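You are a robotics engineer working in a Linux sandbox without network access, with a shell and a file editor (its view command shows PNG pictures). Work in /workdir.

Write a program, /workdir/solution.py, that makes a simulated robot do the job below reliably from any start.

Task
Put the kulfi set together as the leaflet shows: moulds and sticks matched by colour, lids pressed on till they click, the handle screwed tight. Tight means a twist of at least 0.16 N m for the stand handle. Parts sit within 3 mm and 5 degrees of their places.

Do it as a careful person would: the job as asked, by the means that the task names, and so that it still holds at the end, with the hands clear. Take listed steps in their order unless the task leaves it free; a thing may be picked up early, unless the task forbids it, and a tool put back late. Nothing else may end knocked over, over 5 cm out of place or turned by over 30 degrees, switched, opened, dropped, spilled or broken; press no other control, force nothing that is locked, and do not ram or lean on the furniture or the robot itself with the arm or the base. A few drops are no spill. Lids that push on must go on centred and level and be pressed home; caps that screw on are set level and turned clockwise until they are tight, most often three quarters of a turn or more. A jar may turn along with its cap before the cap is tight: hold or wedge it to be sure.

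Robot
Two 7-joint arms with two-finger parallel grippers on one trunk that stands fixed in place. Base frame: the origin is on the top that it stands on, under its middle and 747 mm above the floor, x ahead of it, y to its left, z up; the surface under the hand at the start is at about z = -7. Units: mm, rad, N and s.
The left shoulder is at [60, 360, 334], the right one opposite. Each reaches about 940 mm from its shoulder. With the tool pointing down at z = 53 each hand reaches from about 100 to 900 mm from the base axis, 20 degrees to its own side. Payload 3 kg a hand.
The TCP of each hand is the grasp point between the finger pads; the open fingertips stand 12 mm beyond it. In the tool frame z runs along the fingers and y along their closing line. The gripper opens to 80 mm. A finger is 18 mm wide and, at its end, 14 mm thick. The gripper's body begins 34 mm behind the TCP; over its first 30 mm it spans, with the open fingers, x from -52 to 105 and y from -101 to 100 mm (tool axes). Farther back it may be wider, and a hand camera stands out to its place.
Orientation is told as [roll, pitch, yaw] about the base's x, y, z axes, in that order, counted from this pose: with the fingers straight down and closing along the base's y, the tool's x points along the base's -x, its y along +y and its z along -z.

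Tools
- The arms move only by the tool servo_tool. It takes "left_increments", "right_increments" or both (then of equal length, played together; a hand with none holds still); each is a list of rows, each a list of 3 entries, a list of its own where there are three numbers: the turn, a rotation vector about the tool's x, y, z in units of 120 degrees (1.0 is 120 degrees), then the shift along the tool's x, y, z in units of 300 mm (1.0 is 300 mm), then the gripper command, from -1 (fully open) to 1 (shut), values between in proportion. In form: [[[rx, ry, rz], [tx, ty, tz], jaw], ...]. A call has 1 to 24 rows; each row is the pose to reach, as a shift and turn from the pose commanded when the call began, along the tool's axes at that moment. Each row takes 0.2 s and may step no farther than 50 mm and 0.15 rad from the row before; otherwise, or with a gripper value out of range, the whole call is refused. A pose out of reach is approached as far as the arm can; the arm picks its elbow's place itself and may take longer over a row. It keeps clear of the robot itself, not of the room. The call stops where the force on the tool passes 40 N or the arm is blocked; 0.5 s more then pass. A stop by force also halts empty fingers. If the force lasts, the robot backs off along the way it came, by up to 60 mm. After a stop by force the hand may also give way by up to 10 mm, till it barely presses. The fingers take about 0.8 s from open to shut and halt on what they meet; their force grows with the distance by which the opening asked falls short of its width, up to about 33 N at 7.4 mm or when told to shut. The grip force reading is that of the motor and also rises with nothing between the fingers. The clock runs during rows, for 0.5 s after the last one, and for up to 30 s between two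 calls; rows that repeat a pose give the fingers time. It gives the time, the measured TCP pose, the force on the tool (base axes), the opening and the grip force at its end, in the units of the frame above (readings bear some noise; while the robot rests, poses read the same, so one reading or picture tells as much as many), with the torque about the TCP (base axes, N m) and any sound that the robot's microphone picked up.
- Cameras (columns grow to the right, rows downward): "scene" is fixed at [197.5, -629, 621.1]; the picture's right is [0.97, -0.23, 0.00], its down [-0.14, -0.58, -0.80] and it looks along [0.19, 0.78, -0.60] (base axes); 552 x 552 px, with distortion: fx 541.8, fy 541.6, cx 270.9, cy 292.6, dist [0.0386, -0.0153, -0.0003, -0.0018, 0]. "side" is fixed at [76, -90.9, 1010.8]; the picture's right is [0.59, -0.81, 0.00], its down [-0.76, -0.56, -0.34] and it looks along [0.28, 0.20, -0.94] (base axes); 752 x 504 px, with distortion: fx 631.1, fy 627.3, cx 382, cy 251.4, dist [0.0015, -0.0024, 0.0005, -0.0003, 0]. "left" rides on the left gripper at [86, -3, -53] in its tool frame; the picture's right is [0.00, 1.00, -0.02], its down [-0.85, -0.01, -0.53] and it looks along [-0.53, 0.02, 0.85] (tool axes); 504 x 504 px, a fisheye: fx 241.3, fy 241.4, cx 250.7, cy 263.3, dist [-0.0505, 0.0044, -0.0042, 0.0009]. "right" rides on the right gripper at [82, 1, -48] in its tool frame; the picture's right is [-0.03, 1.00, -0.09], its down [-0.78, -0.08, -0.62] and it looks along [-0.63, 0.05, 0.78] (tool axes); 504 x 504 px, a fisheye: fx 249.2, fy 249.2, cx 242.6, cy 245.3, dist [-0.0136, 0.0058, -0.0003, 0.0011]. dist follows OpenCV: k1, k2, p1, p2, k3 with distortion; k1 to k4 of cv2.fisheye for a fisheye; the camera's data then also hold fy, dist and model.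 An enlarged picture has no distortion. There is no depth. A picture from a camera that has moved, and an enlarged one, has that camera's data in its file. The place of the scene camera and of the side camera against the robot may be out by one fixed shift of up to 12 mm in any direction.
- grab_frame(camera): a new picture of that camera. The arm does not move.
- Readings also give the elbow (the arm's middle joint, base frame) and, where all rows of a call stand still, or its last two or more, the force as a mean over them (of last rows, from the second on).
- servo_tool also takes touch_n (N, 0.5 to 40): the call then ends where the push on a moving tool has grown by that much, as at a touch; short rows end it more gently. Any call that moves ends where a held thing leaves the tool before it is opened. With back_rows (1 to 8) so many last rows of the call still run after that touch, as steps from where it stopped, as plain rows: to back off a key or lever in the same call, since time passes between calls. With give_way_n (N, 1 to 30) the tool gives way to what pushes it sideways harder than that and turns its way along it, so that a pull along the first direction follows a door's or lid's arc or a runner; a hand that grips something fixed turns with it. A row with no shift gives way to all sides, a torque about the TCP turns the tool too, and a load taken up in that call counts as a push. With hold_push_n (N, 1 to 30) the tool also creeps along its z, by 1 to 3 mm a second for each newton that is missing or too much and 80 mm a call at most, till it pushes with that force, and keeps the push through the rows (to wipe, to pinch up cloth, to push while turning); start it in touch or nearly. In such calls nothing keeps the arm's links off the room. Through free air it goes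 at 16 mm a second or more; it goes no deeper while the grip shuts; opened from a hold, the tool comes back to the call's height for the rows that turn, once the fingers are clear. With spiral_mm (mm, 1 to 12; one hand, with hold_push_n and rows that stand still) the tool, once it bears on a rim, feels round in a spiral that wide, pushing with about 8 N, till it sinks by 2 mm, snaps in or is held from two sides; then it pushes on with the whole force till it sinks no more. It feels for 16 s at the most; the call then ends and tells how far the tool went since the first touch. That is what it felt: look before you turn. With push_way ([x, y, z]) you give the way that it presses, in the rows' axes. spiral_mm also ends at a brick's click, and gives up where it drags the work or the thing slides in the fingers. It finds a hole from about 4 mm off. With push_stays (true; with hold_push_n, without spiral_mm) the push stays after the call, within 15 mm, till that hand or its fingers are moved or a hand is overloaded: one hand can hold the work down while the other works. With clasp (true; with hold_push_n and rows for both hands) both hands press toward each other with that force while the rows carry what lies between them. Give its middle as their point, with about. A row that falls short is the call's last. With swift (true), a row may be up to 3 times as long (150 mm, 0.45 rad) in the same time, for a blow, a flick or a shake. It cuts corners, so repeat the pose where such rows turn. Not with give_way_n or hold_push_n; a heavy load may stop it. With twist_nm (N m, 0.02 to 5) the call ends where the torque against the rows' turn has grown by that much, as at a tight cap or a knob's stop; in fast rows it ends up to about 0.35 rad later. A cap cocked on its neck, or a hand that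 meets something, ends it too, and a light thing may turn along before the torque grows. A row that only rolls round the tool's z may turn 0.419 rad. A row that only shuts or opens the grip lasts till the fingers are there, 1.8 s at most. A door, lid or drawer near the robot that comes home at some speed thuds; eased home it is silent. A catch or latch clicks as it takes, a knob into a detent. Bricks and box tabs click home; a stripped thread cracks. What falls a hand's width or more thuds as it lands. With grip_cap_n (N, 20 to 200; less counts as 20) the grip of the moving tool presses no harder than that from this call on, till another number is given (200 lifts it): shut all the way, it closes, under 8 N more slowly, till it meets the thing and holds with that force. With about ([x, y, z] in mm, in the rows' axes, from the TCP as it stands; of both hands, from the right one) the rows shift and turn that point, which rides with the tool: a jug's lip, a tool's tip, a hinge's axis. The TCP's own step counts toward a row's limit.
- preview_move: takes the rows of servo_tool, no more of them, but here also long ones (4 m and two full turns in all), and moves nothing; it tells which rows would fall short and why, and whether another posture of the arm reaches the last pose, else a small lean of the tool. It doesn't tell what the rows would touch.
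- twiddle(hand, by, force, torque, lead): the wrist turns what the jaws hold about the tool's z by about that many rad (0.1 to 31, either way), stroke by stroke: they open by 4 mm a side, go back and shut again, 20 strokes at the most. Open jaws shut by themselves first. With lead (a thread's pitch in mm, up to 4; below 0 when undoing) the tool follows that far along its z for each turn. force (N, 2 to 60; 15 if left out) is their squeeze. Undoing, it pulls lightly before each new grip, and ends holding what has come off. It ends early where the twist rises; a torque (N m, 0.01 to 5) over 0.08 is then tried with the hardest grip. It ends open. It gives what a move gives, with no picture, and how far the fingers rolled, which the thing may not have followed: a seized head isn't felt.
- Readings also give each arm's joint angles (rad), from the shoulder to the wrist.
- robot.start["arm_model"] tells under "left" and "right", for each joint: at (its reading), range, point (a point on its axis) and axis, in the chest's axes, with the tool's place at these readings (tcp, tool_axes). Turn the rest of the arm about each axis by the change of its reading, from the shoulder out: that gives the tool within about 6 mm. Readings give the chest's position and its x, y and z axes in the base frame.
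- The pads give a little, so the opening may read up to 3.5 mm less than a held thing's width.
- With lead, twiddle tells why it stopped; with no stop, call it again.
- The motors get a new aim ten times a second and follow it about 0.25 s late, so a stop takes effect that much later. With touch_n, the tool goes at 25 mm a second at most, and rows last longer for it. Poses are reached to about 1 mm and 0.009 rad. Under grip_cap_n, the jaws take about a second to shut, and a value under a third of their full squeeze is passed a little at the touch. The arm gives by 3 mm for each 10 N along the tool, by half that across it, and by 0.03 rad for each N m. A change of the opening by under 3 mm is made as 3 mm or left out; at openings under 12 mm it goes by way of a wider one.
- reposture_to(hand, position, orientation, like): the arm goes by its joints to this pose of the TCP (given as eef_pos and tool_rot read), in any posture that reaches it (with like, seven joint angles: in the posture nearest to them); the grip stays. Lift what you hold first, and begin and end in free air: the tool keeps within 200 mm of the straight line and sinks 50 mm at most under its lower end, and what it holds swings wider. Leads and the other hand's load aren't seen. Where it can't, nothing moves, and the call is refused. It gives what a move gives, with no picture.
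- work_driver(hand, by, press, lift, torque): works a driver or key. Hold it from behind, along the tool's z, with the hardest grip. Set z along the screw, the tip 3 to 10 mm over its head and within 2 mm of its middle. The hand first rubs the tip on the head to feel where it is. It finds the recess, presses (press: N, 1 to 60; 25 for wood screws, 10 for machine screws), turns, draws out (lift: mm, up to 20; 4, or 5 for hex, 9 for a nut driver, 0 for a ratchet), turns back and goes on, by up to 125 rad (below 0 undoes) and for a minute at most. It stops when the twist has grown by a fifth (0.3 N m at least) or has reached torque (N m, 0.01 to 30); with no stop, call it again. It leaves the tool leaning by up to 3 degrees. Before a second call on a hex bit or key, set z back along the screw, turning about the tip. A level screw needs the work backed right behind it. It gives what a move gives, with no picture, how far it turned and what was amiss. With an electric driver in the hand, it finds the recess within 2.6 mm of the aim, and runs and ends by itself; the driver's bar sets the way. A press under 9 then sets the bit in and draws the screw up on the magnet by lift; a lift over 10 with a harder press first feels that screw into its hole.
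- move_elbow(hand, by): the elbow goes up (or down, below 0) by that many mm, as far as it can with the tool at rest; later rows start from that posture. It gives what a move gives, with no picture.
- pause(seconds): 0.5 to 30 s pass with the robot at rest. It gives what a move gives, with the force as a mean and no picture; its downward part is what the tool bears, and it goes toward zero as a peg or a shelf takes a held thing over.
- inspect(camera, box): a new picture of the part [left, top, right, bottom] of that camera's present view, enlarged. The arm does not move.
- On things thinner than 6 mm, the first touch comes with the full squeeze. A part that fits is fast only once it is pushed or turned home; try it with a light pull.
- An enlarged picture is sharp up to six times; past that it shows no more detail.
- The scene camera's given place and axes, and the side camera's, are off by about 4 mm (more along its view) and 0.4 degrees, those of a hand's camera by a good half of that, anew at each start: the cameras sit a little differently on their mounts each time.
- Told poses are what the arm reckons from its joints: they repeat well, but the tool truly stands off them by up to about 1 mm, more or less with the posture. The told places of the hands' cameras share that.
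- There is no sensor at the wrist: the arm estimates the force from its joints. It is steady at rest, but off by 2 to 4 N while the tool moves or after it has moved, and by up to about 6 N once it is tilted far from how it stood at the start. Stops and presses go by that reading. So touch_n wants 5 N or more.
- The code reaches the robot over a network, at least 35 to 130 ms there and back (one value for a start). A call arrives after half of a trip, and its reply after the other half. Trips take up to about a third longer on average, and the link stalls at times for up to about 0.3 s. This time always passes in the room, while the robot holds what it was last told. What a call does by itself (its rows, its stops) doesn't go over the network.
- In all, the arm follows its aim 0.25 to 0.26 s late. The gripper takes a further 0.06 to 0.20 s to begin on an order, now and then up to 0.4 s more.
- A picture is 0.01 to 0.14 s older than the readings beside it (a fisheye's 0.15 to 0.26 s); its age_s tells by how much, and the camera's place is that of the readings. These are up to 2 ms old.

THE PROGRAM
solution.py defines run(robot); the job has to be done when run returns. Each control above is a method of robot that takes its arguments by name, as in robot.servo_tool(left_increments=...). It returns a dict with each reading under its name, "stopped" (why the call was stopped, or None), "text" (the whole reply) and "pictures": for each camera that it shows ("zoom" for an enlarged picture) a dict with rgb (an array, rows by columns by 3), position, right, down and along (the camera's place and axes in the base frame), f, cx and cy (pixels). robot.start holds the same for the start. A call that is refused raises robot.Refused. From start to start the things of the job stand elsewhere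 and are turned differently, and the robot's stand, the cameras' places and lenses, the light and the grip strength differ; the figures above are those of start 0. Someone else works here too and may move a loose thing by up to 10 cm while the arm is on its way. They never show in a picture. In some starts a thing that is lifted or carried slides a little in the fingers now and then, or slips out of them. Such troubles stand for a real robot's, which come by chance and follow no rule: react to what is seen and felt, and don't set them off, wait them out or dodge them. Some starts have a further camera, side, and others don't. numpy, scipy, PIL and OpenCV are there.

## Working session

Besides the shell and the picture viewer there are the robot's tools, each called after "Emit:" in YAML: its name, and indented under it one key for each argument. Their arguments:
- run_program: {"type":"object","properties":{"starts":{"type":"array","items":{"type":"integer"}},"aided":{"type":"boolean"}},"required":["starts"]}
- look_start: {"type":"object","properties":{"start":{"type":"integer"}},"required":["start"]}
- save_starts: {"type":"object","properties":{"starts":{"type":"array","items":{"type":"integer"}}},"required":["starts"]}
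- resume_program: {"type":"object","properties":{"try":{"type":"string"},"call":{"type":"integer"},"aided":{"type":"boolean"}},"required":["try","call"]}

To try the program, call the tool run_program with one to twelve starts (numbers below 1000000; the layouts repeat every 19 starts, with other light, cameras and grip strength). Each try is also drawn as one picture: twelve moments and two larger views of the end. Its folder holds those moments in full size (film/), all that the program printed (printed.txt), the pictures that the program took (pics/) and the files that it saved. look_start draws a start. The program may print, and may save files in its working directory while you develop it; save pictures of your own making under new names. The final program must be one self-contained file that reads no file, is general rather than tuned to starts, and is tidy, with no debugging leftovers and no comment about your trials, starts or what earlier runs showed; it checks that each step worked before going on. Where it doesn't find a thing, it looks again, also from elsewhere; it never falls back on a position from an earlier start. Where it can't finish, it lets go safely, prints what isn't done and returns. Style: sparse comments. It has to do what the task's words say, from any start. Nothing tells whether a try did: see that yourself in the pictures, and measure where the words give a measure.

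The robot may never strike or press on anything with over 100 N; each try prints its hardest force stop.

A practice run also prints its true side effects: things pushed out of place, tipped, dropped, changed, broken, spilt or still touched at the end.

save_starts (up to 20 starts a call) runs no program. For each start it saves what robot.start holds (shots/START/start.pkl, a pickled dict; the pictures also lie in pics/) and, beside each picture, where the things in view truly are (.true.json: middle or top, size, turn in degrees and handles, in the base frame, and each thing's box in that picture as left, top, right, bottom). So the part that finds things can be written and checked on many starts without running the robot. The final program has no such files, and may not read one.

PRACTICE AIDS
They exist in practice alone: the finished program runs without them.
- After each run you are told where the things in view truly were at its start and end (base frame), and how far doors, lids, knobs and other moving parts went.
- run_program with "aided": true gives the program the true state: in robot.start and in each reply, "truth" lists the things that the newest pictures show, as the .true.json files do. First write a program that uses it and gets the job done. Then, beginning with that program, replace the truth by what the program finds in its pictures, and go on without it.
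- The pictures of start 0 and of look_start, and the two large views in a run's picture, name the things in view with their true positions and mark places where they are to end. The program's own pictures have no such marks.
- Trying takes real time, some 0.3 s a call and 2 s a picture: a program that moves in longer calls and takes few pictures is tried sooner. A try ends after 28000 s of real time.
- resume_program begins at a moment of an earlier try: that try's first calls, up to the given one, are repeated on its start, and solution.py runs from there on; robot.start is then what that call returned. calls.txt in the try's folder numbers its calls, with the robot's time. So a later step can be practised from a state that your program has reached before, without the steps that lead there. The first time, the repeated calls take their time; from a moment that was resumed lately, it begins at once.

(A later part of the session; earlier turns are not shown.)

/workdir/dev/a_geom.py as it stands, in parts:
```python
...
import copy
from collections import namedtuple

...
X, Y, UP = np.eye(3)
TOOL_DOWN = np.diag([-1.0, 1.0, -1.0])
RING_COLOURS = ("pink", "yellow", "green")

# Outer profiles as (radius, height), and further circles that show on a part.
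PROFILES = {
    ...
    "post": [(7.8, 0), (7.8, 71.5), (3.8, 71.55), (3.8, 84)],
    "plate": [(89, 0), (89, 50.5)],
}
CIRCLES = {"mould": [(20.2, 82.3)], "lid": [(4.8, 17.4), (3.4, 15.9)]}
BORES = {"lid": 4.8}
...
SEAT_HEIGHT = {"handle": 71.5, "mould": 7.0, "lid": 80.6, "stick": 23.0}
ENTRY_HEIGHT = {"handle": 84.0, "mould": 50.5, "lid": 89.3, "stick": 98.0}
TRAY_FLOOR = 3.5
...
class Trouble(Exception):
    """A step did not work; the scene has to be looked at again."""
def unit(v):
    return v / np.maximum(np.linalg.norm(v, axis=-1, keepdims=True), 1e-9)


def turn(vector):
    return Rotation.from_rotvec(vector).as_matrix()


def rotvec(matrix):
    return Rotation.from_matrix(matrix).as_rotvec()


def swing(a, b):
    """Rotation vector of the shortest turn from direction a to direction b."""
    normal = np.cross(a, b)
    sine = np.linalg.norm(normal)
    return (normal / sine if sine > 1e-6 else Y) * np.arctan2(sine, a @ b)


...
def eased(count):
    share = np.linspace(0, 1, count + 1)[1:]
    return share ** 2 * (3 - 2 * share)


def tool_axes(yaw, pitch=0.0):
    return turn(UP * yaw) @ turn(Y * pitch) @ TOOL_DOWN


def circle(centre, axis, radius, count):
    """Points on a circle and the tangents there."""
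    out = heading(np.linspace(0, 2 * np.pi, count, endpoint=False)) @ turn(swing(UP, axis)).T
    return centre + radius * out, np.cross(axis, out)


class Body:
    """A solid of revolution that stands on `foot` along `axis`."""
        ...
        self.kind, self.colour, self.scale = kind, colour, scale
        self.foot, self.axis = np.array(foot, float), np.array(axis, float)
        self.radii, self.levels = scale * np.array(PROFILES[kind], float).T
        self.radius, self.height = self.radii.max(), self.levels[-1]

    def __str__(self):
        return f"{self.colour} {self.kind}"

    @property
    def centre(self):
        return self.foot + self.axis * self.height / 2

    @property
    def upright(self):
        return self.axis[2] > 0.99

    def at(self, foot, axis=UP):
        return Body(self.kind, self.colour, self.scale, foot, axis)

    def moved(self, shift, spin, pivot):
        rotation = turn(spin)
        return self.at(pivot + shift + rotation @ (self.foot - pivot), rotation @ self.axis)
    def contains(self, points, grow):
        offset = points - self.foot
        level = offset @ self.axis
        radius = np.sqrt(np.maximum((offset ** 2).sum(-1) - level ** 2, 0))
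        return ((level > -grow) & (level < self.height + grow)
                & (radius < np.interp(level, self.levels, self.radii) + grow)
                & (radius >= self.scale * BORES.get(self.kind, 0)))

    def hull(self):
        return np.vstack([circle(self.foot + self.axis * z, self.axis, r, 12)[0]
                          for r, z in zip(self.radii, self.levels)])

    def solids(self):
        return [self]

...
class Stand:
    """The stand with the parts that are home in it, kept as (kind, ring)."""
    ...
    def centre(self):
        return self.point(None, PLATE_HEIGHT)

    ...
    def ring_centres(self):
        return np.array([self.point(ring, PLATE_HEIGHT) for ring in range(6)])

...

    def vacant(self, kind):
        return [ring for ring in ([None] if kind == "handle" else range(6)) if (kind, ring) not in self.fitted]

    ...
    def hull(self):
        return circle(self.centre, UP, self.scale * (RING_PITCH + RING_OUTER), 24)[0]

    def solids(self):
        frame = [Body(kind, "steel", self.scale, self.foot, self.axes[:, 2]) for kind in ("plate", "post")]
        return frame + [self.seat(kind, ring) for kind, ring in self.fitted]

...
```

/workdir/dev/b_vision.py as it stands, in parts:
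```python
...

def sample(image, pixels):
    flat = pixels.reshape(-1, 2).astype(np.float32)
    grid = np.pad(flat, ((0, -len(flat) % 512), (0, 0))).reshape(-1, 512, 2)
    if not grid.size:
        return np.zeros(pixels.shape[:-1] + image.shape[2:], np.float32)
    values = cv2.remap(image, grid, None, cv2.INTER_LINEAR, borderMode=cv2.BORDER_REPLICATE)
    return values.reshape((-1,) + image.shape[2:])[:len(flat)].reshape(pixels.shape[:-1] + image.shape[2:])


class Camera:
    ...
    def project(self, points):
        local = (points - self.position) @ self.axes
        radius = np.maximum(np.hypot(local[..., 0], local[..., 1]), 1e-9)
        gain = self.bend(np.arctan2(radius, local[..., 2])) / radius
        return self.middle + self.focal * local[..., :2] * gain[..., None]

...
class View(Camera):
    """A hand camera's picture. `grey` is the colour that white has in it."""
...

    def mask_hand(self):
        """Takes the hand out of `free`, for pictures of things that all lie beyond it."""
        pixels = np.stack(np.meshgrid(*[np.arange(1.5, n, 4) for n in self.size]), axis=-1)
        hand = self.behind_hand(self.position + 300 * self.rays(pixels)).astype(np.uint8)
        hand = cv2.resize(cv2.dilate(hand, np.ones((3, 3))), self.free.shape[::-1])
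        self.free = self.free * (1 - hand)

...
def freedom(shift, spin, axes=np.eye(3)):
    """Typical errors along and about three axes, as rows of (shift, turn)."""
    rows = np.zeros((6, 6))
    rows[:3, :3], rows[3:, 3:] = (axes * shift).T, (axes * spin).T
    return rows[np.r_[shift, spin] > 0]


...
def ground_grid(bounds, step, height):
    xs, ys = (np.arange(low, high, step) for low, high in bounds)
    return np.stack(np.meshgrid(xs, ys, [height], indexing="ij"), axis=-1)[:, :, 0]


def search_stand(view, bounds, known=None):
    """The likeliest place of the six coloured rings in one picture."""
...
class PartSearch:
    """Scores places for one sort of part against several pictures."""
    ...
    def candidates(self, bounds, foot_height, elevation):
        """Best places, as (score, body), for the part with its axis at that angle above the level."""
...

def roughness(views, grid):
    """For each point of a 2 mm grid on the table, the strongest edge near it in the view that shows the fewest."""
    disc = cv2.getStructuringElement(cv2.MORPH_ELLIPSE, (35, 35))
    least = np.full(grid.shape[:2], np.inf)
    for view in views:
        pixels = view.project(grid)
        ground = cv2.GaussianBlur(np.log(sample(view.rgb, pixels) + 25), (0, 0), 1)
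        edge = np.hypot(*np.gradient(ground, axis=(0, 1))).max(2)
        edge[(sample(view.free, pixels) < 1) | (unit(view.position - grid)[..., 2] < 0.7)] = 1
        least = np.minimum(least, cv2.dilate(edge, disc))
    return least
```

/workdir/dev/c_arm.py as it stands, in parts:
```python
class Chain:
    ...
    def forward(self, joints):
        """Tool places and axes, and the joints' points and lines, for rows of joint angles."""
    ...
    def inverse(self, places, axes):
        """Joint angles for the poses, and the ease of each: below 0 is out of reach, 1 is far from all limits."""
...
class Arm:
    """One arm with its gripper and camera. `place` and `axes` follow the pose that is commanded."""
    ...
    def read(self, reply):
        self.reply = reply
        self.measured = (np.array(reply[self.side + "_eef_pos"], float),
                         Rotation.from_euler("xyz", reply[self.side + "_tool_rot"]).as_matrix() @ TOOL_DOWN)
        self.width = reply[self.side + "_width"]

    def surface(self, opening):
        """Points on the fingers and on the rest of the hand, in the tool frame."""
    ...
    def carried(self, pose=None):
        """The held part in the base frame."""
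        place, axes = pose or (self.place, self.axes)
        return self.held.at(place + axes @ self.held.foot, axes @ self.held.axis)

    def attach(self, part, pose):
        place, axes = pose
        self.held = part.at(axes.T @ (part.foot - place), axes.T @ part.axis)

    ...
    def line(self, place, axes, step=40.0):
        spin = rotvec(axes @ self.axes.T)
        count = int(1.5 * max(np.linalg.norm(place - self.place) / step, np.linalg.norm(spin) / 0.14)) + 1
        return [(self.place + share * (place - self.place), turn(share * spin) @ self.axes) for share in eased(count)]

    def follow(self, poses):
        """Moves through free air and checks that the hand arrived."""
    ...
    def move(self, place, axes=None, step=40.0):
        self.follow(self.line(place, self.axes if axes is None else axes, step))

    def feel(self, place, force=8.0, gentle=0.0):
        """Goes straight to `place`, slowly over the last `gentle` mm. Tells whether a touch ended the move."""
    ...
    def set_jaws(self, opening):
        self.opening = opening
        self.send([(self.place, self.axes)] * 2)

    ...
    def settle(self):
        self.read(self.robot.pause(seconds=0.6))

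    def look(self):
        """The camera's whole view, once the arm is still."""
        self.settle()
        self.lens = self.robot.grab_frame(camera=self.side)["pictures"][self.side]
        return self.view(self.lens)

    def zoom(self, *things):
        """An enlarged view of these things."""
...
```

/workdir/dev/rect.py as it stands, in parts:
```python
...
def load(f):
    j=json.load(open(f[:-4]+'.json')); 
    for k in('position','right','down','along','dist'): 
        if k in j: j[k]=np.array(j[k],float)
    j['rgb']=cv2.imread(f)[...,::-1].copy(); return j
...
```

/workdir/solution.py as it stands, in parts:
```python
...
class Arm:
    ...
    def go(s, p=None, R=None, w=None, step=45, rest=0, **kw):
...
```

```bash
cd /workdir && python - <<'E'
p='/workdir/dev/b_vision.py'; s=open(p).read()
s=s.replace('def roughness(views, grid):','def roughness(views, grid, radius):')
s=s.replace('cv2.MORPH_ELLIPSE, (35, 35))','cv2.MORPH_ELLIPSE, (int(radius) | 1,) * 2)')
open(p,'w').write(s)
p='/workdir/dev/c_arm.py'; s=open(p).read()
s=s.replace('''        self.width = reply[self.side + "_width"]
''','''        self.width, self.joints = reply[self.side + "_width"], np.array(reply[self.side + "_joint angles"])
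''')
open(p,'w').write(s)
p='/workdir/dev/a_geom.py'; s=open(p).read()
s=s.replace('from collections import namedtuple','from collections import Counter, namedtuple')
s=s.replace('''RING_COLOURS = ("pink", "yellow", "green")
''','''RING_COLOURS = ("pink", "yellow", "green")
ORDER = ("handle", "mould", "lid", "stick")
''')
open(p,'w').write(s)
E
cat > dev/d_plan.py <<'E'
# The tool's z, `depth` beyond the TCP, crosses the part's axis `level` above its foot at the angle `lean`.
# A final grip can bring the part home; the others only serve to set it down elsewhere.
Grip = namedtuple("Grip", "level depth lean width final")
Approach = namedtuple("Approach", "cost place axes")
Transfer = namedtuple("Transfer", "cost arm grip part start")
JAW_PLAY = 8.0
FINGERTIP, PAD_MIDDLE = 12.0, 3.3


def grips(part):
    scale, top = part.scale, part.height
    leans = np.radians([0, 12, -12, 24, -24, 36, -36, 48, -48])
    if part.kind == "lid":
        by_boss = Grip(12.3 * scale + 0.5, FINGERTIP, 0.0, 14 * scale, True)
        return [by_boss] + [Grip(2 + 4 * np.cos(lean) + 9 * abs(np.sin(lean)), 8.0, lean, 2 * part.radius, False)
                            for lean in leans]
    level, width = {"handle": (top - 14 * scale, 2 * part.radius), "mould": (top - 10, 2 * part.radius),
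                    "stick": (top - 18 * scale, 13 * scale)}[part.kind]
    return [Grip(level, PAD_MIDDLE, lean, width, part.kind != "handle" or lean == 0) for lean in leans]


class Relief:
    """Height maps, in 1 mm cells, of the things on the table, with the limits of the work area round `middle`."""

    CORNER, SHAPE = np.array([0, -1000]), (800, 2000)
    MARGINS = (1.5, 3, 5, 8, 13)
    PENALTIES = np.array([np.inf, 6, 3, 1.2, 0.4, 0])
    HALF_WIDTH, NEAR, FAR = 590, 135, 145

    def __init__(self, middle, bodies, far=0.0):
        self.middle, self.bodies, self.layers = middle, bodies, {}
        self.far = max(middle[0] + self.FAR, far)

    def layer(self, beside, above):
        if (beside, above) not in self.layers:
            discs = []
            for body in self.bodies:
                levels = np.union1d(body.levels, np.arange(0, body.height, 6))
                radii = np.interp(levels, body.levels, body.radii)
                centres = body.foot + np.outer(levels, body.axis)
                discs.append(np.c_[centres[:, :2] - self.CORNER, radii + beside,
                                   centres[:, 2] + radii * np.hypot(*body.axis[:2]) + above])
            heights = np.full(self.SHAPE, self.middle[2], np.float32)
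            for x, y, radius, top in sorted(np.vstack(discs), key=lambda disc: disc[3]):
                cv2.circle(heights, (round(y), round(x)), round(radius), float(top), -1)
            self.layers[beside, above] = heights.ravel()
        return self.layers[beside, above]

    def cells(self, points):
        x, y = np.moveaxis(np.rint(points[..., :2] - self.CORNER).astype(int), -1, 0)
        return np.ravel_multi_index((x, y), self.SHAPE, mode="clip")

    def backdrop(self, points):
        """A slope that lies over the leaflet, which leans back behind the stand."""
        return self.middle[2] + np.clip((points[..., 0] - self.far) / 0.4, 0, 260)

    def headroom(self, points):
        """How far each set of points has to rise to pass well over everything near it."""
        needed = np.maximum(self.layer(100, 15)[self.cells(points)], self.backdrop(points) + 15)
        return (needed - points[..., 2]).max(-1)

    def penalty(self, fingers, rest):
        """The cost of the hand's nearness to things, for each of several poses."""
        points = np.concatenate([fingers, rest], axis=1)
        cells, heights = self.cells(points), points[..., 2]
        kept = sum((self.layer(margin, margin)[cells] < heights).all(1) for margin in self.MARGINS)
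        over_slope = np.where(points[..., 0] > self.far - 20, heights - self.backdrop(points), np.inf).min(1)
        inside = ((over_slope > 0) & (rest[..., 2].min(1) > self.middle[2] + 22) & (points[..., 0].min(1) > self.NEAR)
                  & (np.abs(points[..., 1] - self.middle[1]).max(1) < self.HALF_WIDTH))
        return np.where(inside, self.PENALTIES[kept] + np.clip(1 - over_slope / 80, 0, 1), np.inf)


class Planner:
    """Chooses arms, grips and tool poses for one state of the table."""

    def __init__(self, arms, middle, bodies):
        self.arms, self.middle, self.bodies = arms, middle, bodies
        self.approaches = {}

    def relief(self, part):
        others = [body for body in self.bodies if body is not part
                  and (body.kind == "plate" or np.linalg.norm((body.centre - part.centre)[:2]) > 8)]
        return Relief(self.middle, others, part.centre[0] + 30)

    def weigh(self, arm, part, grip, relief):
        spins = np.radians(np.arange(0, 360, 7.5 if part.upright else 180)) + np.arctan2(part.axis[1], part.axis[0])
        axes = turn(swing(UP, part.axis)) @ turn(np.outer(spins, UP)) @ tool_axes(0, grip.lean)
        places = part.foot + grip.level * part.axis - grip.depth * axes[:, :, 2]
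        joints, ease = arm.chain.inverse(places, axes)
        cost = np.where(ease > 0, 1.5 * (1 - ease) ** 2 + 0.15 * np.abs(joints[:, 6]) + abs(grip.lean), np.inf)
        rows = np.flatnonzero(ease > 0)
        if len(rows):
            cost[rows] += relief.penalty(*(places[rows, None] + points @ axes[rows].swapaxes(1, 2)
                                           for points in arm.surface(grip.width + JAW_PLAY)))
        best = cost.argmin()
        return Approach(cost[best], places[best], axes[best])

    def options(self, part, pairs):
        """The best approach to the part for each pair of arm and grip."""
        relief = self.relief(part)
        for arm, grip in pairs:
            if (arm, part, grip) not in self.approaches:
                self.approaches[arm, part, grip] = self.weigh(arm, part, grip, relief)
        return [self.approaches[arm, part, grip] for arm, grip in pairs]

    def transfer(self, part, goals, final):
        """The cheapest way to bring the part to one of the goals, which map places to their further cost."""
        pairs = [(arm, grip) for arm in self.arms for grip in grips(part) if grip.final or not final]
        best = Transfer(np.inf, None, None, part, None)
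        starts = self.options(part, pairs)
        for goal, further in goals.items():
            for (arm, grip), start, end in zip(pairs, starts, self.options(goal, pairs)):
                if start.cost + end.cost + further < best.cost:
                    best = Transfer(start.cost + end.cost + further, arm, grip, part, start)
        return best

    def stopovers(self, spots, seats):
        """The cost of going on to a seat from each spot that allows it."""
        costs = {spot: 4 + self.transfer(spot, seats, True).cost for spot in spots}
        return {spot: cost for spot, cost in costs.items() if cost < np.inf}

    def delivery(self, arm, goals):
        """The cheapest goal for the part that the arm holds, as (cost, goal, approach)."""
        ends = [(self.options(goal, [(arm, arm.grip)])[0], goal) for goal in goals]
        return min([(end.cost + goals[goal], goal, end) for end, goal in ends] + [(np.inf, None, None)],
                   key=lambda option: option[0])


E
cat > dev/e_job.py <<'E'
class Job:
    """The state of the table, and the steps of the assembly."""

    MOST_TROUBLES = 25
    EASY = 7.0
    HOVER = {"handle": 25, "mould": 25, "lid": 38, "stick": 14}

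    def __init__(self, robot):
        self.robot = robot
        self.arms = [Arm(robot, "left"), Arm(robot, "right")]
        self.parked = set()
        self.stand = None
        self.middle = np.array([300.0, 0.0, 0.0])
        self.loose, self.sockets, self.views = [], [], []

    # Getting about

    def bodies(self):
        if not self.views:
            return [Body("unknown", None, 1, self.middle)]
        return self.stand.solids() + self.loose + self.sockets

    def travel(self, arm, place, axes):
        """Takes the hand up and over everything, to the pose or to the lowest safe place above it."""
        relief = Relief(self.middle, self.bodies())
        points = np.vstack(arm.surface(80) + ((arm.held.hull(),) if arm.held else ()))
        change = arm.chain.inverse(place[None], axes[None])[0][0] - arm.joints
        places, turns = arm.chain.forward(arm.joints + np.outer(np.linspace(0, 1, 41), change))[:2]
        safe = places[:, 2] + relief.headroom(places[:, None] + points @ turns.swapaxes(1, 2))
        pace = max(np.linalg.norm(np.diff(places, axis=0), axis=1).max() / 36,
                   np.linalg.norm(rotvec(turns[1:] @ turns[:-1].swapaxes(1, 2)), axis=1).max() / 0.13)
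        first, last = max(arm.place[2], safe.max()), max(place[2], safe.max())
        shares = eased(int(1.5 * (40 * pace + abs(last - first) / 100)) + 2)
        places, turns = arm.chain.forward(arm.joints + np.outer(shares, change))[:2]
        places[:, 2] = first + shares * (last - first)
        self.parked.discard(arm)
        arm.follow(arm.line(np.r_[arm.place[:2], first], arm.axes, 30))
        arm.follow(list(zip(places, turns)))
        arm.move(np.r_[place[:2], max(place[2], safe[-1])], axes, 30)

    def park(self, arm):
        if arm not in self.parked:
            x, y, _ = arm.chain.shoulder
            aside = arm.outward * max(arm.outward * self.middle[1] + 430, 330)
            self.travel(arm, np.array([x + np.sqrt(480 ** 2 - min((aside - y) ** 2, 1e5)), aside, 300]), TOOL_DOWN)
            self.parked.add(arm)

    def bring(self, arm, place, axes):
        for other in self.arms:
            if other is not arm:
                self.park(other)
        self.travel(arm, np.array(place, float), axes)

    # Looking

    def overview(self, arm):
        view = arm.look()
        view.mask_hand([arm.carried(view.tool)] if arm.held else [])
        return view

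    def bounds(self):
        return (130, self.middle[0] + 300), (self.middle[1] - 600, self.middle[1] + 600)

    def spot_stand(self, views):
        """Finds the stand in these pictures. Tells whether it did."""
        moves = freedom([3, 3, 0.5 if self.stand else 10], [0, 0, 0.04])
        fits = [fit_outline(view, search_stand(view, self.bounds(), self.stand), moves) for view in views]
        fits = [fit for fit in fits if fit[1] > 0.6 and sorted(fit[0].colours) == sorted(2 * RING_COLOURS)]
        if fits:
            self.stand = max(fits, key=lambda fit: fit[1])[0]
        return bool(fits)

    def find_stand(self):
        for ahead, aside in ((420, 200), (480, 300), (380, 140)):
            views = []
            for arm in sorted(self.arms, key=lambda arm: arm.outward * arm.place[1]):
                self.travel(arm, np.array([ahead, arm.outward * aside, 280.0]), tool_axes(0, 0.35))
                views.append(self.overview(arm))
            if self.spot_stand(views):
                self.middle = self.stand.foot
                return
        raise Trouble("the stand is nowhere to be seen")

    def vantage_poses(self, arm, count):
        """Tool poses from which the camera sees the stand in ways as different as can be."""
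        yaw, pitch, distance = (v.ravel() for v in np.meshgrid(np.radians(np.arange(0, 360, 15)),
                                                               [-0.15, 0.2, 0.45], [200, 300]))
        axes = np.array([tool_axes(*angles) for angles in zip(yaw, pitch)])
        places = self.stand.centre - distance[:, None] * (axes @ arm.eye_axes[:, 2]) - axes @ arm.eye
        points = places[:, None] + np.vstack(arm.surface(80)) @ axes.swapaxes(1, 2)
        places[:, 2] += np.maximum(Relief(self.middle, self.bodies()).headroom(points), 0)
        joints, ease = arm.chain.inverse(places, axes)
        rows = np.flatnonzero((ease > 0.3) & (points[..., 0].min(1) > Relief.NEAR))
        traits = np.c_[axes.reshape(-1, 9), 3 * pitch, distance / 80][rows]
        chosen = [0]
        while len(chosen) < count:
            chosen.append(np.linalg.norm(traits[:, None] - traits[chosen], axis=2).min(1).argmax())
        return [(places[row], axes[row]) for row in sorted(rows[chosen], key=lambda row: joints[row, 6])]

    def calibrate(self):
        """Measures the stand's place and size, and the errors of the hand cameras' given places."""
        sightings = []
        for arm in self.arms:
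            for pose in self.vantage_poses(arm, 6):
                self.bring(arm, *pose)
                rough, _ = fit_outline(arm.look(), self.stand, freedom([6, 6, 8], [0, 0, 0.03]))
                view = arm.zoom(rough)
                stand, quality = fit_outline(view, rough, freedom([2, 2, 3], [0.02] * 3))
                if quality > 0.6:
                    self.stand = rough
                    sightings.append((self.arms.index(arm), view, stand.ring_centres()))
        if min(Counter(sighting[0] for sighting in sightings)[index] for index in range(2)) < 3:
            raise Trouble("the stand's rings can't be made out")
        self.stand, errors = adjust(self.stand, sightings)
        self.middle = self.stand.foot
        for arm, error in zip(self.arms, errors):
            arm.eye_error = error

    def wanted(self):
        """How many parts of each kind and colour have to lie about."""
        counts = Counter((kind, self.stand.seat(kind, ring).colour) for kind in ORDER for ring in self.stand.vacant(kind))
        return counts - Counter((arm.held.kind, arm.held.colour) for arm in self.arms if arm.held)

    def survey(self):
        """Looks over the whole table and finds the stand and the loose parts."""
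        views = []
        for ahead, offsets in ((70, (390, 240, 90)), (170, (430, 300, 160, 30))):
            for arm in sorted(self.arms, key=lambda arm: arm in self.parked):
                for offset in offsets[::-1] if arm not in self.parked else offsets:
                    place = [max(self.middle[0], 310) + ahead, self.middle[1] + arm.outward * offset, 260]
                    self.bring(arm, place, tool_axes(0, 0.35))
                    if not arm.held and arm.opening < 80:
                        arm.set_jaws(80)
                    views.append(self.overview(arm))
            if self.spot_stand(views):
                self.loose = find_parts(views, self.wanted(), self.stand, self.bounds())
                self.views = views
                if len(self.loose) == sum(self.wanted().values()):
                    break
        if self.views is not views:
            raise Trouble("the stand is nowhere to be seen")
        self.sockets += [Body("socket", None, part.scale, part.foot) for part in self.loose
                         if part.kind == "stick" and part.upright]

    def locate(self, arm, part, error, view=None):
        """Measures a part that stands free from close by."""
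        view = view or arm.zoom(part)
        blockers = [body for body in self.bodies() if np.linalg.norm(body.centre - part.centre) > 10]
        blockers += [arm.carried(view.tool)] if arm.held else []
        lean = 0.02 if part.kind == "stick" else 0.003
        found, quality = fit_outline(view, part, freedom([error, error, error / 2], [lean, lean, 0]), blockers)
        if quality < 0.5:
            raise Trouble(f"the {part} is not where it was")
        return found

    def locate_stand(self, arm, view, error):
        held = [arm.carried(view.tool)] if arm.held else []
        stand, quality = fit_outline(view, self.stand, freedom([error, error, 0], [0, 0, error / 60]), held + self.loose)
        if quality < 0.5:
            raise Trouble("the stand is not where it was")
        self.stand = stand

    def locate_held(self, arm):
        """Measures how the part sits in the fingers."""
        view = arm.zoom(arm.carried(arm.measured))
        place, axes = view.tool
        moves = freedom([1.0, 0.3, 2.5], [0.008, 0.04, 0.0], axes)
        part, quality = fit_outline(view, arm.carried(view.tool), moves, pivot=place + arm.grip.depth * axes[:, 2])
        if quality >= 0.4:
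            arm.attach(part, view.tool)

    # Handling

    def seats(self, part):
        seats = (self.stand.seat(part.kind, ring) for ring in self.stand.vacant(part.kind))
        return {seat: 0.0 for seat in seats if seat.colour == part.colour}

    def free_spots(self, part):
        """Flat places, away from other things, where the part can be set down."""
        x, y, z = self.middle
        grid = ground_grid(((Relief.NEAR, x + 190), (y - 420, y + 420)), 2, z)
        spots = grid[roughness(self.views, grid, part.radii[0] + 13) < 0.035]
        spots = spots[(spots[:, 0] > Relief.NEAR + 50) & (spots[:, 0] < x + 150) & (np.abs(spots[:, 1] - y) < 380)]
        others = [body for body in self.bodies() if body is not part]
        room = np.min([np.linalg.norm(spots[:, None, :2] - body.hull()[:, :2], axis=2).min(1) for body in others], axis=0)
        room[np.linalg.norm((spots - self.stand.foot)[:, :2], axis=1) < self.stand.solids()[0].radius] = 0
        chosen = []
        while len(chosen) < 16 and room.max(initial=0) > part.radius + 8:
            chosen.append(spots[room.argmax()])
            room[np.linalg.norm(spots - chosen[-1], axis=1) < 45] = 0
        return [part.at(spot + UP * TRAY_FLOOR / 2) for spot in chosen]

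    def choose(self, kind):
        """The easiest transfer of a part of this kind, by way of a stopover where no arm can do it in one go."""
        planner = Planner(self.arms, self.middle, self.bodies())
        parts = [part for part in self.loose if part.kind == kind]
        seats = {part.colour: self.seats(part) for part in parts}
        plans = [planner.transfer(part, seats[part.colour], True) for part in parts]
        if not plans:
            raise Trouble(f"no further {kind} is to be seen")
        if min(plan.cost for plan in plans) > self.EASY:
            plans += [planner.transfer(part, planner.stopovers(self.free_spots(part), seats[part.colour]), False)
                      for part in parts]
        best = min(plans, key=lambda plan: plan.cost)
        if best.cost == np.inf:
            raise Trouble(f"no {kind} can be reached")
        return best

    def fetch(self, plan):
        arm, grip, part = plan.arm, plan.grip, plan.part
        self.bring(arm, plan.start.place, plan.start.axes)
        arm.set_jaws(grip.width + JAW_PLAY)

        def grasp_pose():
            rotation = turn(swing(plan.part.axis, part.axis))
            return part.foot + rotation @ (plan.start.place - plan.part.foot), rotation @ plan.start.axes

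        arm.look()
        part = self.locate(arm, part, 4)
        place, axes = grasp_pose()
        hover = part.hull()[:, 2].max() + FINGERTIP + 18
        arm.move(np.r_[place[:2], arm.place[2]], axes)
        if arm.place[2] > hover + 1 and arm.feel(np.r_[place[:2], hover]):
            raise Trouble(f"the hand met something above the {part}")
        arm.settle()
        part = self.locate(arm, part, 2)
        place, axes = grasp_pose()
        arm.move(np.r_[place[:2], arm.place[2]], axes)
        if part.kind == "lid" and grip.final:
            if not arm.feel(place - 5 * UP, 6, gentle=11) or arm.place[2] > place[2] + 3:
                raise Trouble("the fingertips did not land on the lid")
            part = part.at(part.foot + UP * (arm.place[2] + 0.5 - place[2]), part.axis)
            arm.move(arm.place + 0.5 * UP)
        elif arm.feel(place, gentle=4):
            raise Trouble(f"the hand met something beside the {part}")
        arm.set_jaws(0)
        if not -5 < arm.width - grip.width < 2.5:
            arm.set_jaws(grip.width + JAW_PLAY)
            raise Trouble(f"the fingers missed the {part}")
        self.loose.remove(plan.part)
        arm.grip = grip
        arm.attach(part, arm.measured)
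        arm.held = arm.held.at(arm.held.foot * [1, 0, 1], unit(arm.held.axis * [1, 0, 1]))
        arm.move(arm.place + 40 * (part.axis if part.upright else UP), step=12)

    def align(self, arm, goal):
        """Brings the held part in line above `goal`. Gives the tool's place once the part is down there."""
        axes = turn(swing(arm.carried().axis, goal.axis)) @ arm.axes
        place = goal.foot - axes @ arm.held.foot
        arm.move(place + UP * (arm.carried().foot - goal.foot)[2], axes, 10)
        return place

    def release(self, arm):
        part, arm.held = arm.carried(arm.measured), None
        arm.set_jaws(arm.grip.width + JAW_PLAY)
        arm.move(np.r_[arm.place[:2], part.hull()[:, 2].max() + FINGERTIP + 25], step=15)
        return part

    def deliver(self, arm):
        planner = Planner(self.arms, self.middle, self.bodies())
        seats = self.seats(arm.held)
        options = [planner.delivery(arm, seats if arm.grip.final else {})]
        if options[0][0] > 4:
            options.append(planner.delivery(arm, planner.stopovers(self.free_spots(arm.held), seats)))
        cost, goal, end = min(options, key=lambda option: option[0])
        if cost == np.inf:
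            raise Trouble(f"there is no place for the {arm.held}")
        self.bring(arm, end.place, end.axes)
        if goal in seats:
            self.fit_in(arm, self.stand.ring_at(goal))
        else:
            self.set_down(arm, goal)

    def set_down(self, arm, spot):
        arm.look()
        self.locate_held(arm)
        if arm.feel(self.align(arm, spot) + 25 * UP):
            raise Trouble(f"something is in the way of the {spot}")
        arm.settle()
        self.locate_held(arm)
        place = self.align(arm, spot)
        if not arm.feel(place - 8 * UP, 6, gentle=16) or arm.place[2] > place[2] + 6:
            raise Trouble(f"the {spot} found no flat place")
        arm.move(arm.place + 0.3 * UP)
        part = self.release(arm)
        self.loose.append(part.at(part.foot))

    def target(self, arm, kind, ring):
        """The seat of the held part, measured on what it goes into."""
        below = {"lid": "mould", "stick": "lid"}.get(kind)
        if not below:
            self.locate_stand(arm, arm.zoom(self.stand), 1.5)
            return self.stand.seat(kind, ring)
        seat, host = self.stand.seat(kind, ring), self.stand.seat(below, ring)
        found = self.locate(arm, host, 1.5)
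        return seat.at(seat.foot + (found.top - host.top) * [1, 1, 0])

    def fit_in(self, arm, ring):
        kind = arm.held.kind
        self.locate_stand(arm, arm.look(), 4)
        self.locate_held(arm)
        seat = self.stand.seat(kind, ring)
        depth = self.stand.scale * (ENTRY_HEIGHT[kind] - SEAT_HEIGHT[kind])
        hover = self.align(arm, seat) + UP * (depth + self.HOVER[kind])
        if arm.place[2] > hover[2] + 1 and arm.feel(hover):
            raise Trouble(f"something is in the way of the {seat}")
        for _ in range(3):
            arm.settle()
            self.locate_held(arm)
            place = self.align(arm, self.target(arm, kind, ring))
            if self.push_home(arm, place, depth):
                break
            arm.move(np.r_[arm.place[:2], hover[2]], step=15)
        else:
            raise Trouble(f"the {seat} does not go in")
        if kind == "handle":
            self.screw_tight(arm)
        else:
            self.release(arm)
        self.stand.fitted.add((kind, ring))
        self.locate_stand(arm, arm.look(), 4)
        self.locate(arm, self.stand.seat(kind, ring), 2)

    def push_home(self, arm, place, depth):
        """Lowers the held part into its seat by touch. Tells whether it got there."""
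        kind = arm.held.kind
        if not arm.feel(place - 5 * UP, 6, gentle=min(depth, 8) + 11):
            return False
        short = arm.place[2] - place[2]
        if kind == "handle":
            return short < depth - 3
        if kind == "lid":
            if short > depth + 3:
                return False
            for force in (26, 34):
                arm.feel(arm.place - 19 * UP, force, gentle=19)
                if "snap" in arm.reply["text"]:
                    return True
            return False
        if kind == "stick" and short < depth - 8:
            arm.feel(place - 10 * UP, 14, gentle=19)
            short = arm.place[2] - place[2]
        return short < 2.5

    def screw_tight(self, arm):
        arm.held = None
        for _ in range(4):
            arm.read(self.robot.twiddle(hand=arm.side, by=12, force=20, torque=0.28, lead=1.25))
            arm.place, arm.axes = arm.measured
            arm.opening = arm.width
            if arm.reply["stopped"]:
                break
        arm.move(arm.place + 45 * UP, step=15)

    def assemble(self):
        self.survey()
        for kind in ORDER:
            while self.stand.vacant(kind):
                loaded = [arm for arm in self.arms if arm.held]
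                if loaded:
                    self.deliver(loaded[0])
                else:
                    self.fetch(self.choose(kind))

    def run(self):
        self.find_stand()
        self.calibrate()
        for _ in range(self.MOST_TROUBLES):
            try:
                self.assemble()
                break
            except Trouble as trouble:
                print(f"Looking again: {trouble}.")
        for arm in self.arms:
            self.park(arm)


def run(robot):
    Job(robot).run()
E
python - <<'E'
p='/workdir/dev/a_geom.py'; s=open(p).read()
s=s.replace('''    "plate": [(89, 0), (89, 50.5)],
''','''    "plate": [(89, 0), (89, 50.5)],
    "unknown": [(900, 0), (900, 135)],
''')
s=s.replace('''    @property
    def upright(self):''','''    @property
    def top(self):
        return self.foot + self.axis * self.height

    @property
    def upright(self):''')
s=s.replace('''    def vacant(self, kind):''','''    def ring_at(self, part):
        if part.kind != "handle":
            return int(np.linalg.norm(self.ring_centres() - part.foot, axis=1).argmin())

    def vacant(self, kind):''')
open(p,'w').write(s)
p='/workdir/dev/b_vision.py'; s=open(p).read()
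s=s.replace('''    def mask_hand(self):
        """Takes the hand out of `free`, for pictures of things that all lie beyond it."""''','''    def mask_hand(self, held=()):
        """Takes the hand and what it holds out of `free`, for pictures of things that all lie beyond them."""''')
s=s.replace('''        hand = cv2.resize(cv2.dilate''','''        for part in held:
            cv2.fillConvexPoly(hand, cv2.convexHull((self.project(part.hull()) / 4).astype(np.int32)), 1)
        hand = cv2.resize(cv2.dilate''')
s=s.replace('''def roughness(''','''def find_parts(views, wanted, stand, bounds):
    """The loose parts, the clearest first, so that the rest is searched for behind them."""
    missing, found = Counter(wanted), []
    for least in (0.85, 0.62):
        for kind, colour in +missing:
            search = PartSearch(views, Body(kind, colour, stand.scale, stand.foot), stand.solids() + found)
            options = search.candidates(bounds, stand.foot[2] + TRAY_FLOOR, np.pi / 2)
            for score, part in sorted(options, key=lambda option: -option[0]):
                taken = any(body.contains(part.hull(), -3).any() for body in stand.solids() + found)
                if score >= least and missing[kind, colour] and not taken:
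                    found.append(part)
                    missing[kind, colour] -= 1
    return found


def adjust(stand, sightings):
    """Fits the stand and both cameras' errors to sightings (camera, view, ring centres as seen)."""

    def model(state):
        return Stand(stand.foot + state[:3], stand.yaw + state[3] / 100, stand.scale + state[4] / 100, stand.colours)

    def misses(state):
        centres, rows = model(state).ring_centres(), [state[:5] / 30, state[5:]]
        errors = state[5:].reshape(-1, 6)
        for (camera, view, seen), wobble in zip(sightings, errors[2:]):
            error = errors[camera] * MOUNT_ERROR + wobble * POSE_ERROR
            rays = unit(((centres - view.position) @ view.axes - error[:3]) @ turn(error[3:]))
            rows.append((rays - unit((seen - view.position) @ view.axes)).ravel() / 0.0006)
        return np.concatenate(rows)

    state = least_squares(misses, np.zeros(17 + 6 * len(sightings)), loss="soft_l1", f_scale=2).x
    return model(state), state[5:17].reshape(2, 6) * MOUNT_ERROR


def roughness(''')
s=s.replace('''

def sample(''','''
# Typical shifts and turns by which a camera's mount, and a told pose of the arm, are off.
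MOUNT_ERROR = np.repeat([2.5, 0.006], 3)
POSE_ERROR = np.repeat([0.4, 0.0012], 3)


def sample(''',1).replace('0.4)}\n\n# Typical','0.4)}\n# Typical')
open(p,'w').write(s)
E
cat > dev/z_debug.py <<'E'


# ---------------------------------------------------------------- debug wrappers (never in the final file)
import pickle, time, traceback
np.set_printoptions(suppress=True, precision=1, linewidth=200)
_D = dict(n=0, t=0.0, log=[], rec=[], job=None, truth=None)
def _log(*a): _D['log'].append(f"[{_D['n']} {_D['t']:.0f}s] " + ' '.join(str(x) for x in a))
def _plain(o):
    if isinstance(o, Body): return ('B', o.kind, o.colour, o.scale, o.foot, o.axis)
    if isinstance(o, Stand): return ('S', o.foot, o.axes, o.scale, o.colours, set(o.fitted))
    if isinstance(o, View): return ('V', o._n, o._pic, o.position, o.axes, o.tool, o.opening, o._grey)
    if isinstance(o, (list, tuple)): return [_plain(x) for x in o]
    return o
class _Spy:
    def __init__(s, r): s._r = r; s.start = r.start; s.Refused = r.Refused
    def __getattr__(s, name):
        f = getattr(s._r, name)
        def call(**kw):
            r = f(**kw); _D['n'] += 1; _D['t'] = r.get('time', _D['t'])
            if r.get('truth'): _D['truth'] = r['truth']
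            heard = [l for l in r['text'].split('\n') if 'heard' in l or 'rolled' in l]
            st = r.get('stopped')
            if heard or (st and 'as much as was asked' not in st): _log('  !!', name, st, heard)
            return r
        return call
_vi = View.__init__
def _view_init(s, picture, position, axes, tool, opening, grey):
    _vi(s, picture, position, axes, tool, opening, grey); s._n = _D['n']; s._grey = grey
    s._pic = {k: v for k, v in picture.items() if k != 'rgb'}
View.__init__ = _view_init
def _true(b):
    T = [t for t in _D['truth'] or [] if t['name'].endswith(b.kind if isinstance(b, Body) else 'stand')]
    if not T: return ''
    t = min(T, key=lambda t: np.linalg.norm(np.array(t['centre']) - b.centre)); d = b.centre - t['centre']
    return f" err{d if isinstance(b, Body) else d[:2]} tt{t['tilt']}" if np.linalg.norm(d[:2]) < 20 else ''
_fit = fit_outline
def fit_outline(view, thing, moves, blockers=(), pivot=None):
    out, q = _fit(view, thing, moves, blockers, pivot)
    who = traceback.extract_stack()[-2].name
    _D['rec'].append(('fit', who, _plain([view, thing, moves, blockers, pivot, out, q]), _D['truth']))
    ex = f"tilt{np.degrees(np.linalg.norm(swing(thing.axis, out.axis))):.1f}/{np.degrees(np.arccos(min(1,out.axis[2]))):.1f}" if isinstance(out, Body) else f"yaw{np.degrees(out.yaw - thing.yaw):.1f}"
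    _log('  fit', who, thing if isinstance(thing, Body) else 'stand', f"q{q:.2f} d{out.centre - thing.centre} {ex}{_true(out)}")
    return out, q
def _wrap(cls, name, before=None, after=None):
    f = getattr(cls, name)
    def g(s, *a, **k):
        if before: before(s, *a, **k)
        t0 = time.process_time(); r = f(s, *a, **k); _D['cpu'] = time.process_time() - t0
        if after: after(s, r, *a, **k)
        return r
    setattr(cls, name, g)
_wrap(Arm, 'feel', after=lambda s, r, place, force=8, gentle=0: (r or gentle) and _log('  feel', force, 'touch' if r else 'free', 'left over', s.measured[0] - place, 'F', np.array(s.reply[s.side + '_contact_force'])))
_wrap(Arm, 'set_jaws', after=lambda s, r, o: o == 0 and _log('  width', s.width, 'q', np.round(s.joints, 2).tolist()))
_wrap(Job, 'choose', after=lambda s, p, kind: _log('PLAN', p.part, p.part.foot, f'az{p.part.axis[2]:.2f}', p.arm.side, f"lean{np.degrees(p.grip.lean):.0f} w{p.grip.width:.1f} cost{p.cost:.1f}/{p.start.cost:.1f} cpu{_D['cpu']:.0f}"))
_wrap(Job, 'fit_in', before=lambda s, arm, ring: _log(' SEAT', arm.held, ring, 'q', np.round(arm.joints, 2).tolist()))
_wrap(Job, 'set_down', before=lambda s, arm, spot: _log(' STAGE', arm.held, spot.foot, 'q', np.round(arm.joints, 2).tolist()))
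_wrap(Job, 'calibrate', after=lambda s, r: _log('CALIB', s.stand.foot, f"dia{178 * s.stand.scale:.1f} yaw{np.degrees(s.stand.yaw):.1f}", *[np.r_[a.eye_error[:3], 1000 * a.eye_error[3:]] for a in s.arms]))
def _surveyed(s, r):
    _D['rec'].append(('survey', '', _plain([s.views, s.stand, s.loose, dict(s.wanted()), s.middle]), _D['truth']))
    _log('SURVEY', len(s.views), 'views', len(s.loose), 'of', sum(s.wanted().values()), 'stand', s.stand.foot, '|', ' '.join(f"{p.colour[0]}{p.kind[0]}{'' if p.upright else '~'}{p.centre[0]:.0f},{p.centre[1]:.0f}" for p in s.loose))
_wrap(Job, 'survey', after=_surveyed)
_adj = adjust
def adjust(stand, sightings):
    _D['rec'].append(('adjust', '', _plain([stand, sightings]), _D['truth'])); return _adj(stand, sightings)
def _trouble_init(s, m): Exception.__init__(s, m); _log('TROUBLE', m)
Trouble.__init__ = _trouble_init
Job.MOST_TROUBLES = _MOST
_run = run
def run(robot):
    try: _run(_Spy(robot))
    except Exception: _log(traceback.format_exc()); print(traceback.format_exc()[-700:])
    finally:
        open('log.txt', 'w').write('\n'.join(_D['log']) + '\n'); pickle.dump(_D['rec'], open('rec.pkl', 'wb'))
        print('calls', _D['n'], 'time', _D['t'])
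E
cat > dev/build.sh <<'E'
#!/bin/bash
# build.sh [dbg [most_troubles]]
cd /workdir
cat dev/a_geom.py dev/b_vision.py dev/c_arm.py dev/d_plan.py dev/e_job.py > dev/clean.py
cp dev/clean.py solution.py
if [ "$1" = dbg ]; then sed "s/_MOST$/${2:-4}/" dev/z_debug.py >> solution.py; fi
python -m pyflakes dev/clean.py 2>/dev/null; python -c "import ast;ast.parse(open('solution.py').read())" && wc -l dev/clean.py
E
chmod +x dev/build.sh; dev/build.sh dbg 3
cat > dev/t8.py <<'E'
# offline planner test on survey data
import sys; sys.path.insert(0,'dev')
from clean import *
import pickle,time,types
np.set_printoptions(suppress=True,precision=0,linewidth=200)
for s in map(int,sys.argv[1:]):
    st,out=pickle.load(open(f'runs/008_start{s}/survey.pkl','rb'))
    J=Job(types.SimpleNamespace(start=st)); V=[]
    for side,p,R,r,pic in out:
        a=J.arms[side=='right']; a.lens=pic; v=a.view(pic); v.mask_hand(); V.append(v)
    J.spot_stand(V); ts=st['truth'][0]
    J.stand=Stand(np.r_[ts['centre'][:2],ts['foot_top_z'][0]],J.stand.yaw,ts['size'][0]/178,J.stand.colours); J.middle=J.stand.foot
    t0=time.time(); J.loose=find_parts(V,J.wanted(),J.stand,J.bounds()); J.views=V
    print(s,J.middle,len(J.loose),'%.1fs'%(time.time()-t0)); o=''; t0=time.time()
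    try:
      for kind in ORDER:
        while J.stand.vacant(kind):
            p=J.choose(kind); J.loose.remove(p.part); a=p.arm; a.grip=p.grip; a.held=p.part
            J.bring=lambda *a:None
            def fi(arm,ring): 
                global o; J.stand.fitted.add((kind,ring)); o+=f'>{ring}'
            def sd(arm,spot):
                global o; J.loose.append(spot); o+=f'>{spot.foot[:2]}'
            J.fit_in,J.set_down=fi,sd
            o+=f" {kind[0]}:{a.side[0]}{np.degrees(p.grip.lean):.0f}({p.cost:.1f})"
            J.deliver(a); a.held=None
    except Trouble as e: o+=' TROUBLE '+str(e)
    print('  ',o,'%.1fs'%(time.time()-t0))
E
python dev/t8.py 0 5 10 12 & python dev/t8.py 2 6 13 17; wait
```

```text
1242 dev/clean.py
2 [389. 212.  -1.] 19 2.6s
    h:l0(0.0)>None m:l0(0.4)>4 m:l12(0.5)>0 m:l12(0.8)>3 m:r24(1.5)>1 m:l-12(5.0)>5 m:l24(7.2)>2 l:l0(0.0)>4 l:l0(0.1)>5 l:l0(0.2)>3 l:r0(0.5)>1 l:l0(0.5)>0 l:r0(0.8)>2 s:l0(0.0)>4 s:l0(0.1)>5 s:r0(0.1)>1 s:l0(0.1)>0 s:l0(0.2)>3 s:r0(0.2)>2 19.1s
6 [358. -22.  -9.] 19 2.7s
    h:r0(0.0)>None m:r12(0.4)>1 m:l12(0.5)>0 m:l0(0.6)>3 m:l12(0.8)>5 m:l24(4.4)>4 m:r24(6.9)>2 l:r0(0.4)>0 l:r0(0.4)>1 l:l0(0.5)>4 l:r0(0.6)>5 l:r0(0.8)>2 l:r-12(5.5)>[315. 234.] l:r0(0.7)>3 s:l0(0.5)>0 s:l0(0.6)>4 s:l0(0.8)>5 s:l0(0.9)>3 s:l-12(0.7)>2 s:r0(0.3)>1 18.9s
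13 [313. 197.  -7.] 19 2.7s
    h:l0(4.2)>[461. 225.] h:r0(0.2)>None m:l12(0.5)>0 m:l24(0.8)>4 m:r24(1.4)>1 m:r-12(2.8)>3 m:l36(7.6)>5 m:l36(13.9)>[257. 379.] m:r36(8.4)>2 l:r0(0.4)>1 l:l0(0.4)>4 l:r0(0.5)>0 l:l0(0.5)>5 l:r0(0.6)>2 l:l0(6.2)>[ 291. -149.] l:r0(2.0)>3 s:l0(0.6)>5 s:r0(0.5)>1 s:l0(0.7)>4 s:r0(0.1)>0 s:r0(1.0)>2 s:r0(0.4)>3 30.7s
17 [ 304. -117.   -8.] 18 2.6s
    h:r0(0.2)>None m:r12(0.5)>5 m:l12(0.7)>1 m:l12(0.9)>4 m:r12(1.6)>3 m:r36(7.6)>0 TROUBLE no further mould is to be seen 8.5s
0 [300. 173.  -7.] 19 2.7s
    h:l0(4.2)>[403. 261.] h:r0(0.1)>None m:l12(0.5)>5 m:r12(0.7)>1 m:r12(1.3)>2 m:l36(1.7)>4 m:l36(7.3)>3 m:l-12(8.4)>0 l:l0(0.5)>5 l:r0(0.5)>0 l:l0(0.8)>4 l:r0(1.1)>1 l:r0(0.5)>2 l:l0(5.3)>[ 375. -151.] l:r0(1.0)>3 s:r0(1.0)>2 s:r0(1.3)>0 s:r0(1.0)>1 s:r0(0.3)>3 s:r0(1.4)>5 s:r0(0.4)>4 27.7s
5 [344. 122.  -1.] 19 2.5s
    h:l0(0.3)>None m:r12(0.5)>0 m:r12(0.8)>1 m:l24(1.6)>5 m:l24(1.7)>2 m:l48(1.7)>3 TROUBLE no mould can be reached 7.5s
10 [319. 206.  -5.] 19 2.5s
    h:l0(4.2)>[467. 172.] h:r0(0.2)>None m:l12(0.5)>5 m:l0(0.6)>0 m:l24(1.6)>3 m:l-24(3.2)>1 m:r-24(5.9)>4 m:l48(13.6)>[241. 350.] m:r24(7.6)>2 l:l0(0.1)>5 l:l0(0.2)>0 l:l0(0.4)>4 l:r0(0.5)>3 l:r0(0.5)>1 l:r0(2.1)>2 s:l0(0.8)>5 s:l0(0.8)>0 s:r0(1.0)>1 s:r0(0.1)>2 s:r-12(1.1)>4 s:r0(0.3)>3 26.0s
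12 [386. 130.  -7.] 19 3.7s
    h:r0(0.0)>None m:r12(0.4)>1 m:r12(0.6)>0 m:l12(0.8)>4 m:r24(1.0)>3 m:r24(6.9)>2 m:l24(7.0)>5 l:l0(0.5)>4 l:l0(0.5)>5 l:l0(0.5)>0 l:l0(0.7)>3 l:r0(1.2)>1 l:l12(5.0)>[ 403. -142.] l:r0(0.6)>2 s:l0(0.7)>5 s:l0(0.7)>4 s:l0(1.0)>0 s:l0(0.5)>2 s:l0(1.2)>3 s:l0(0.5)>1 24.2s
```

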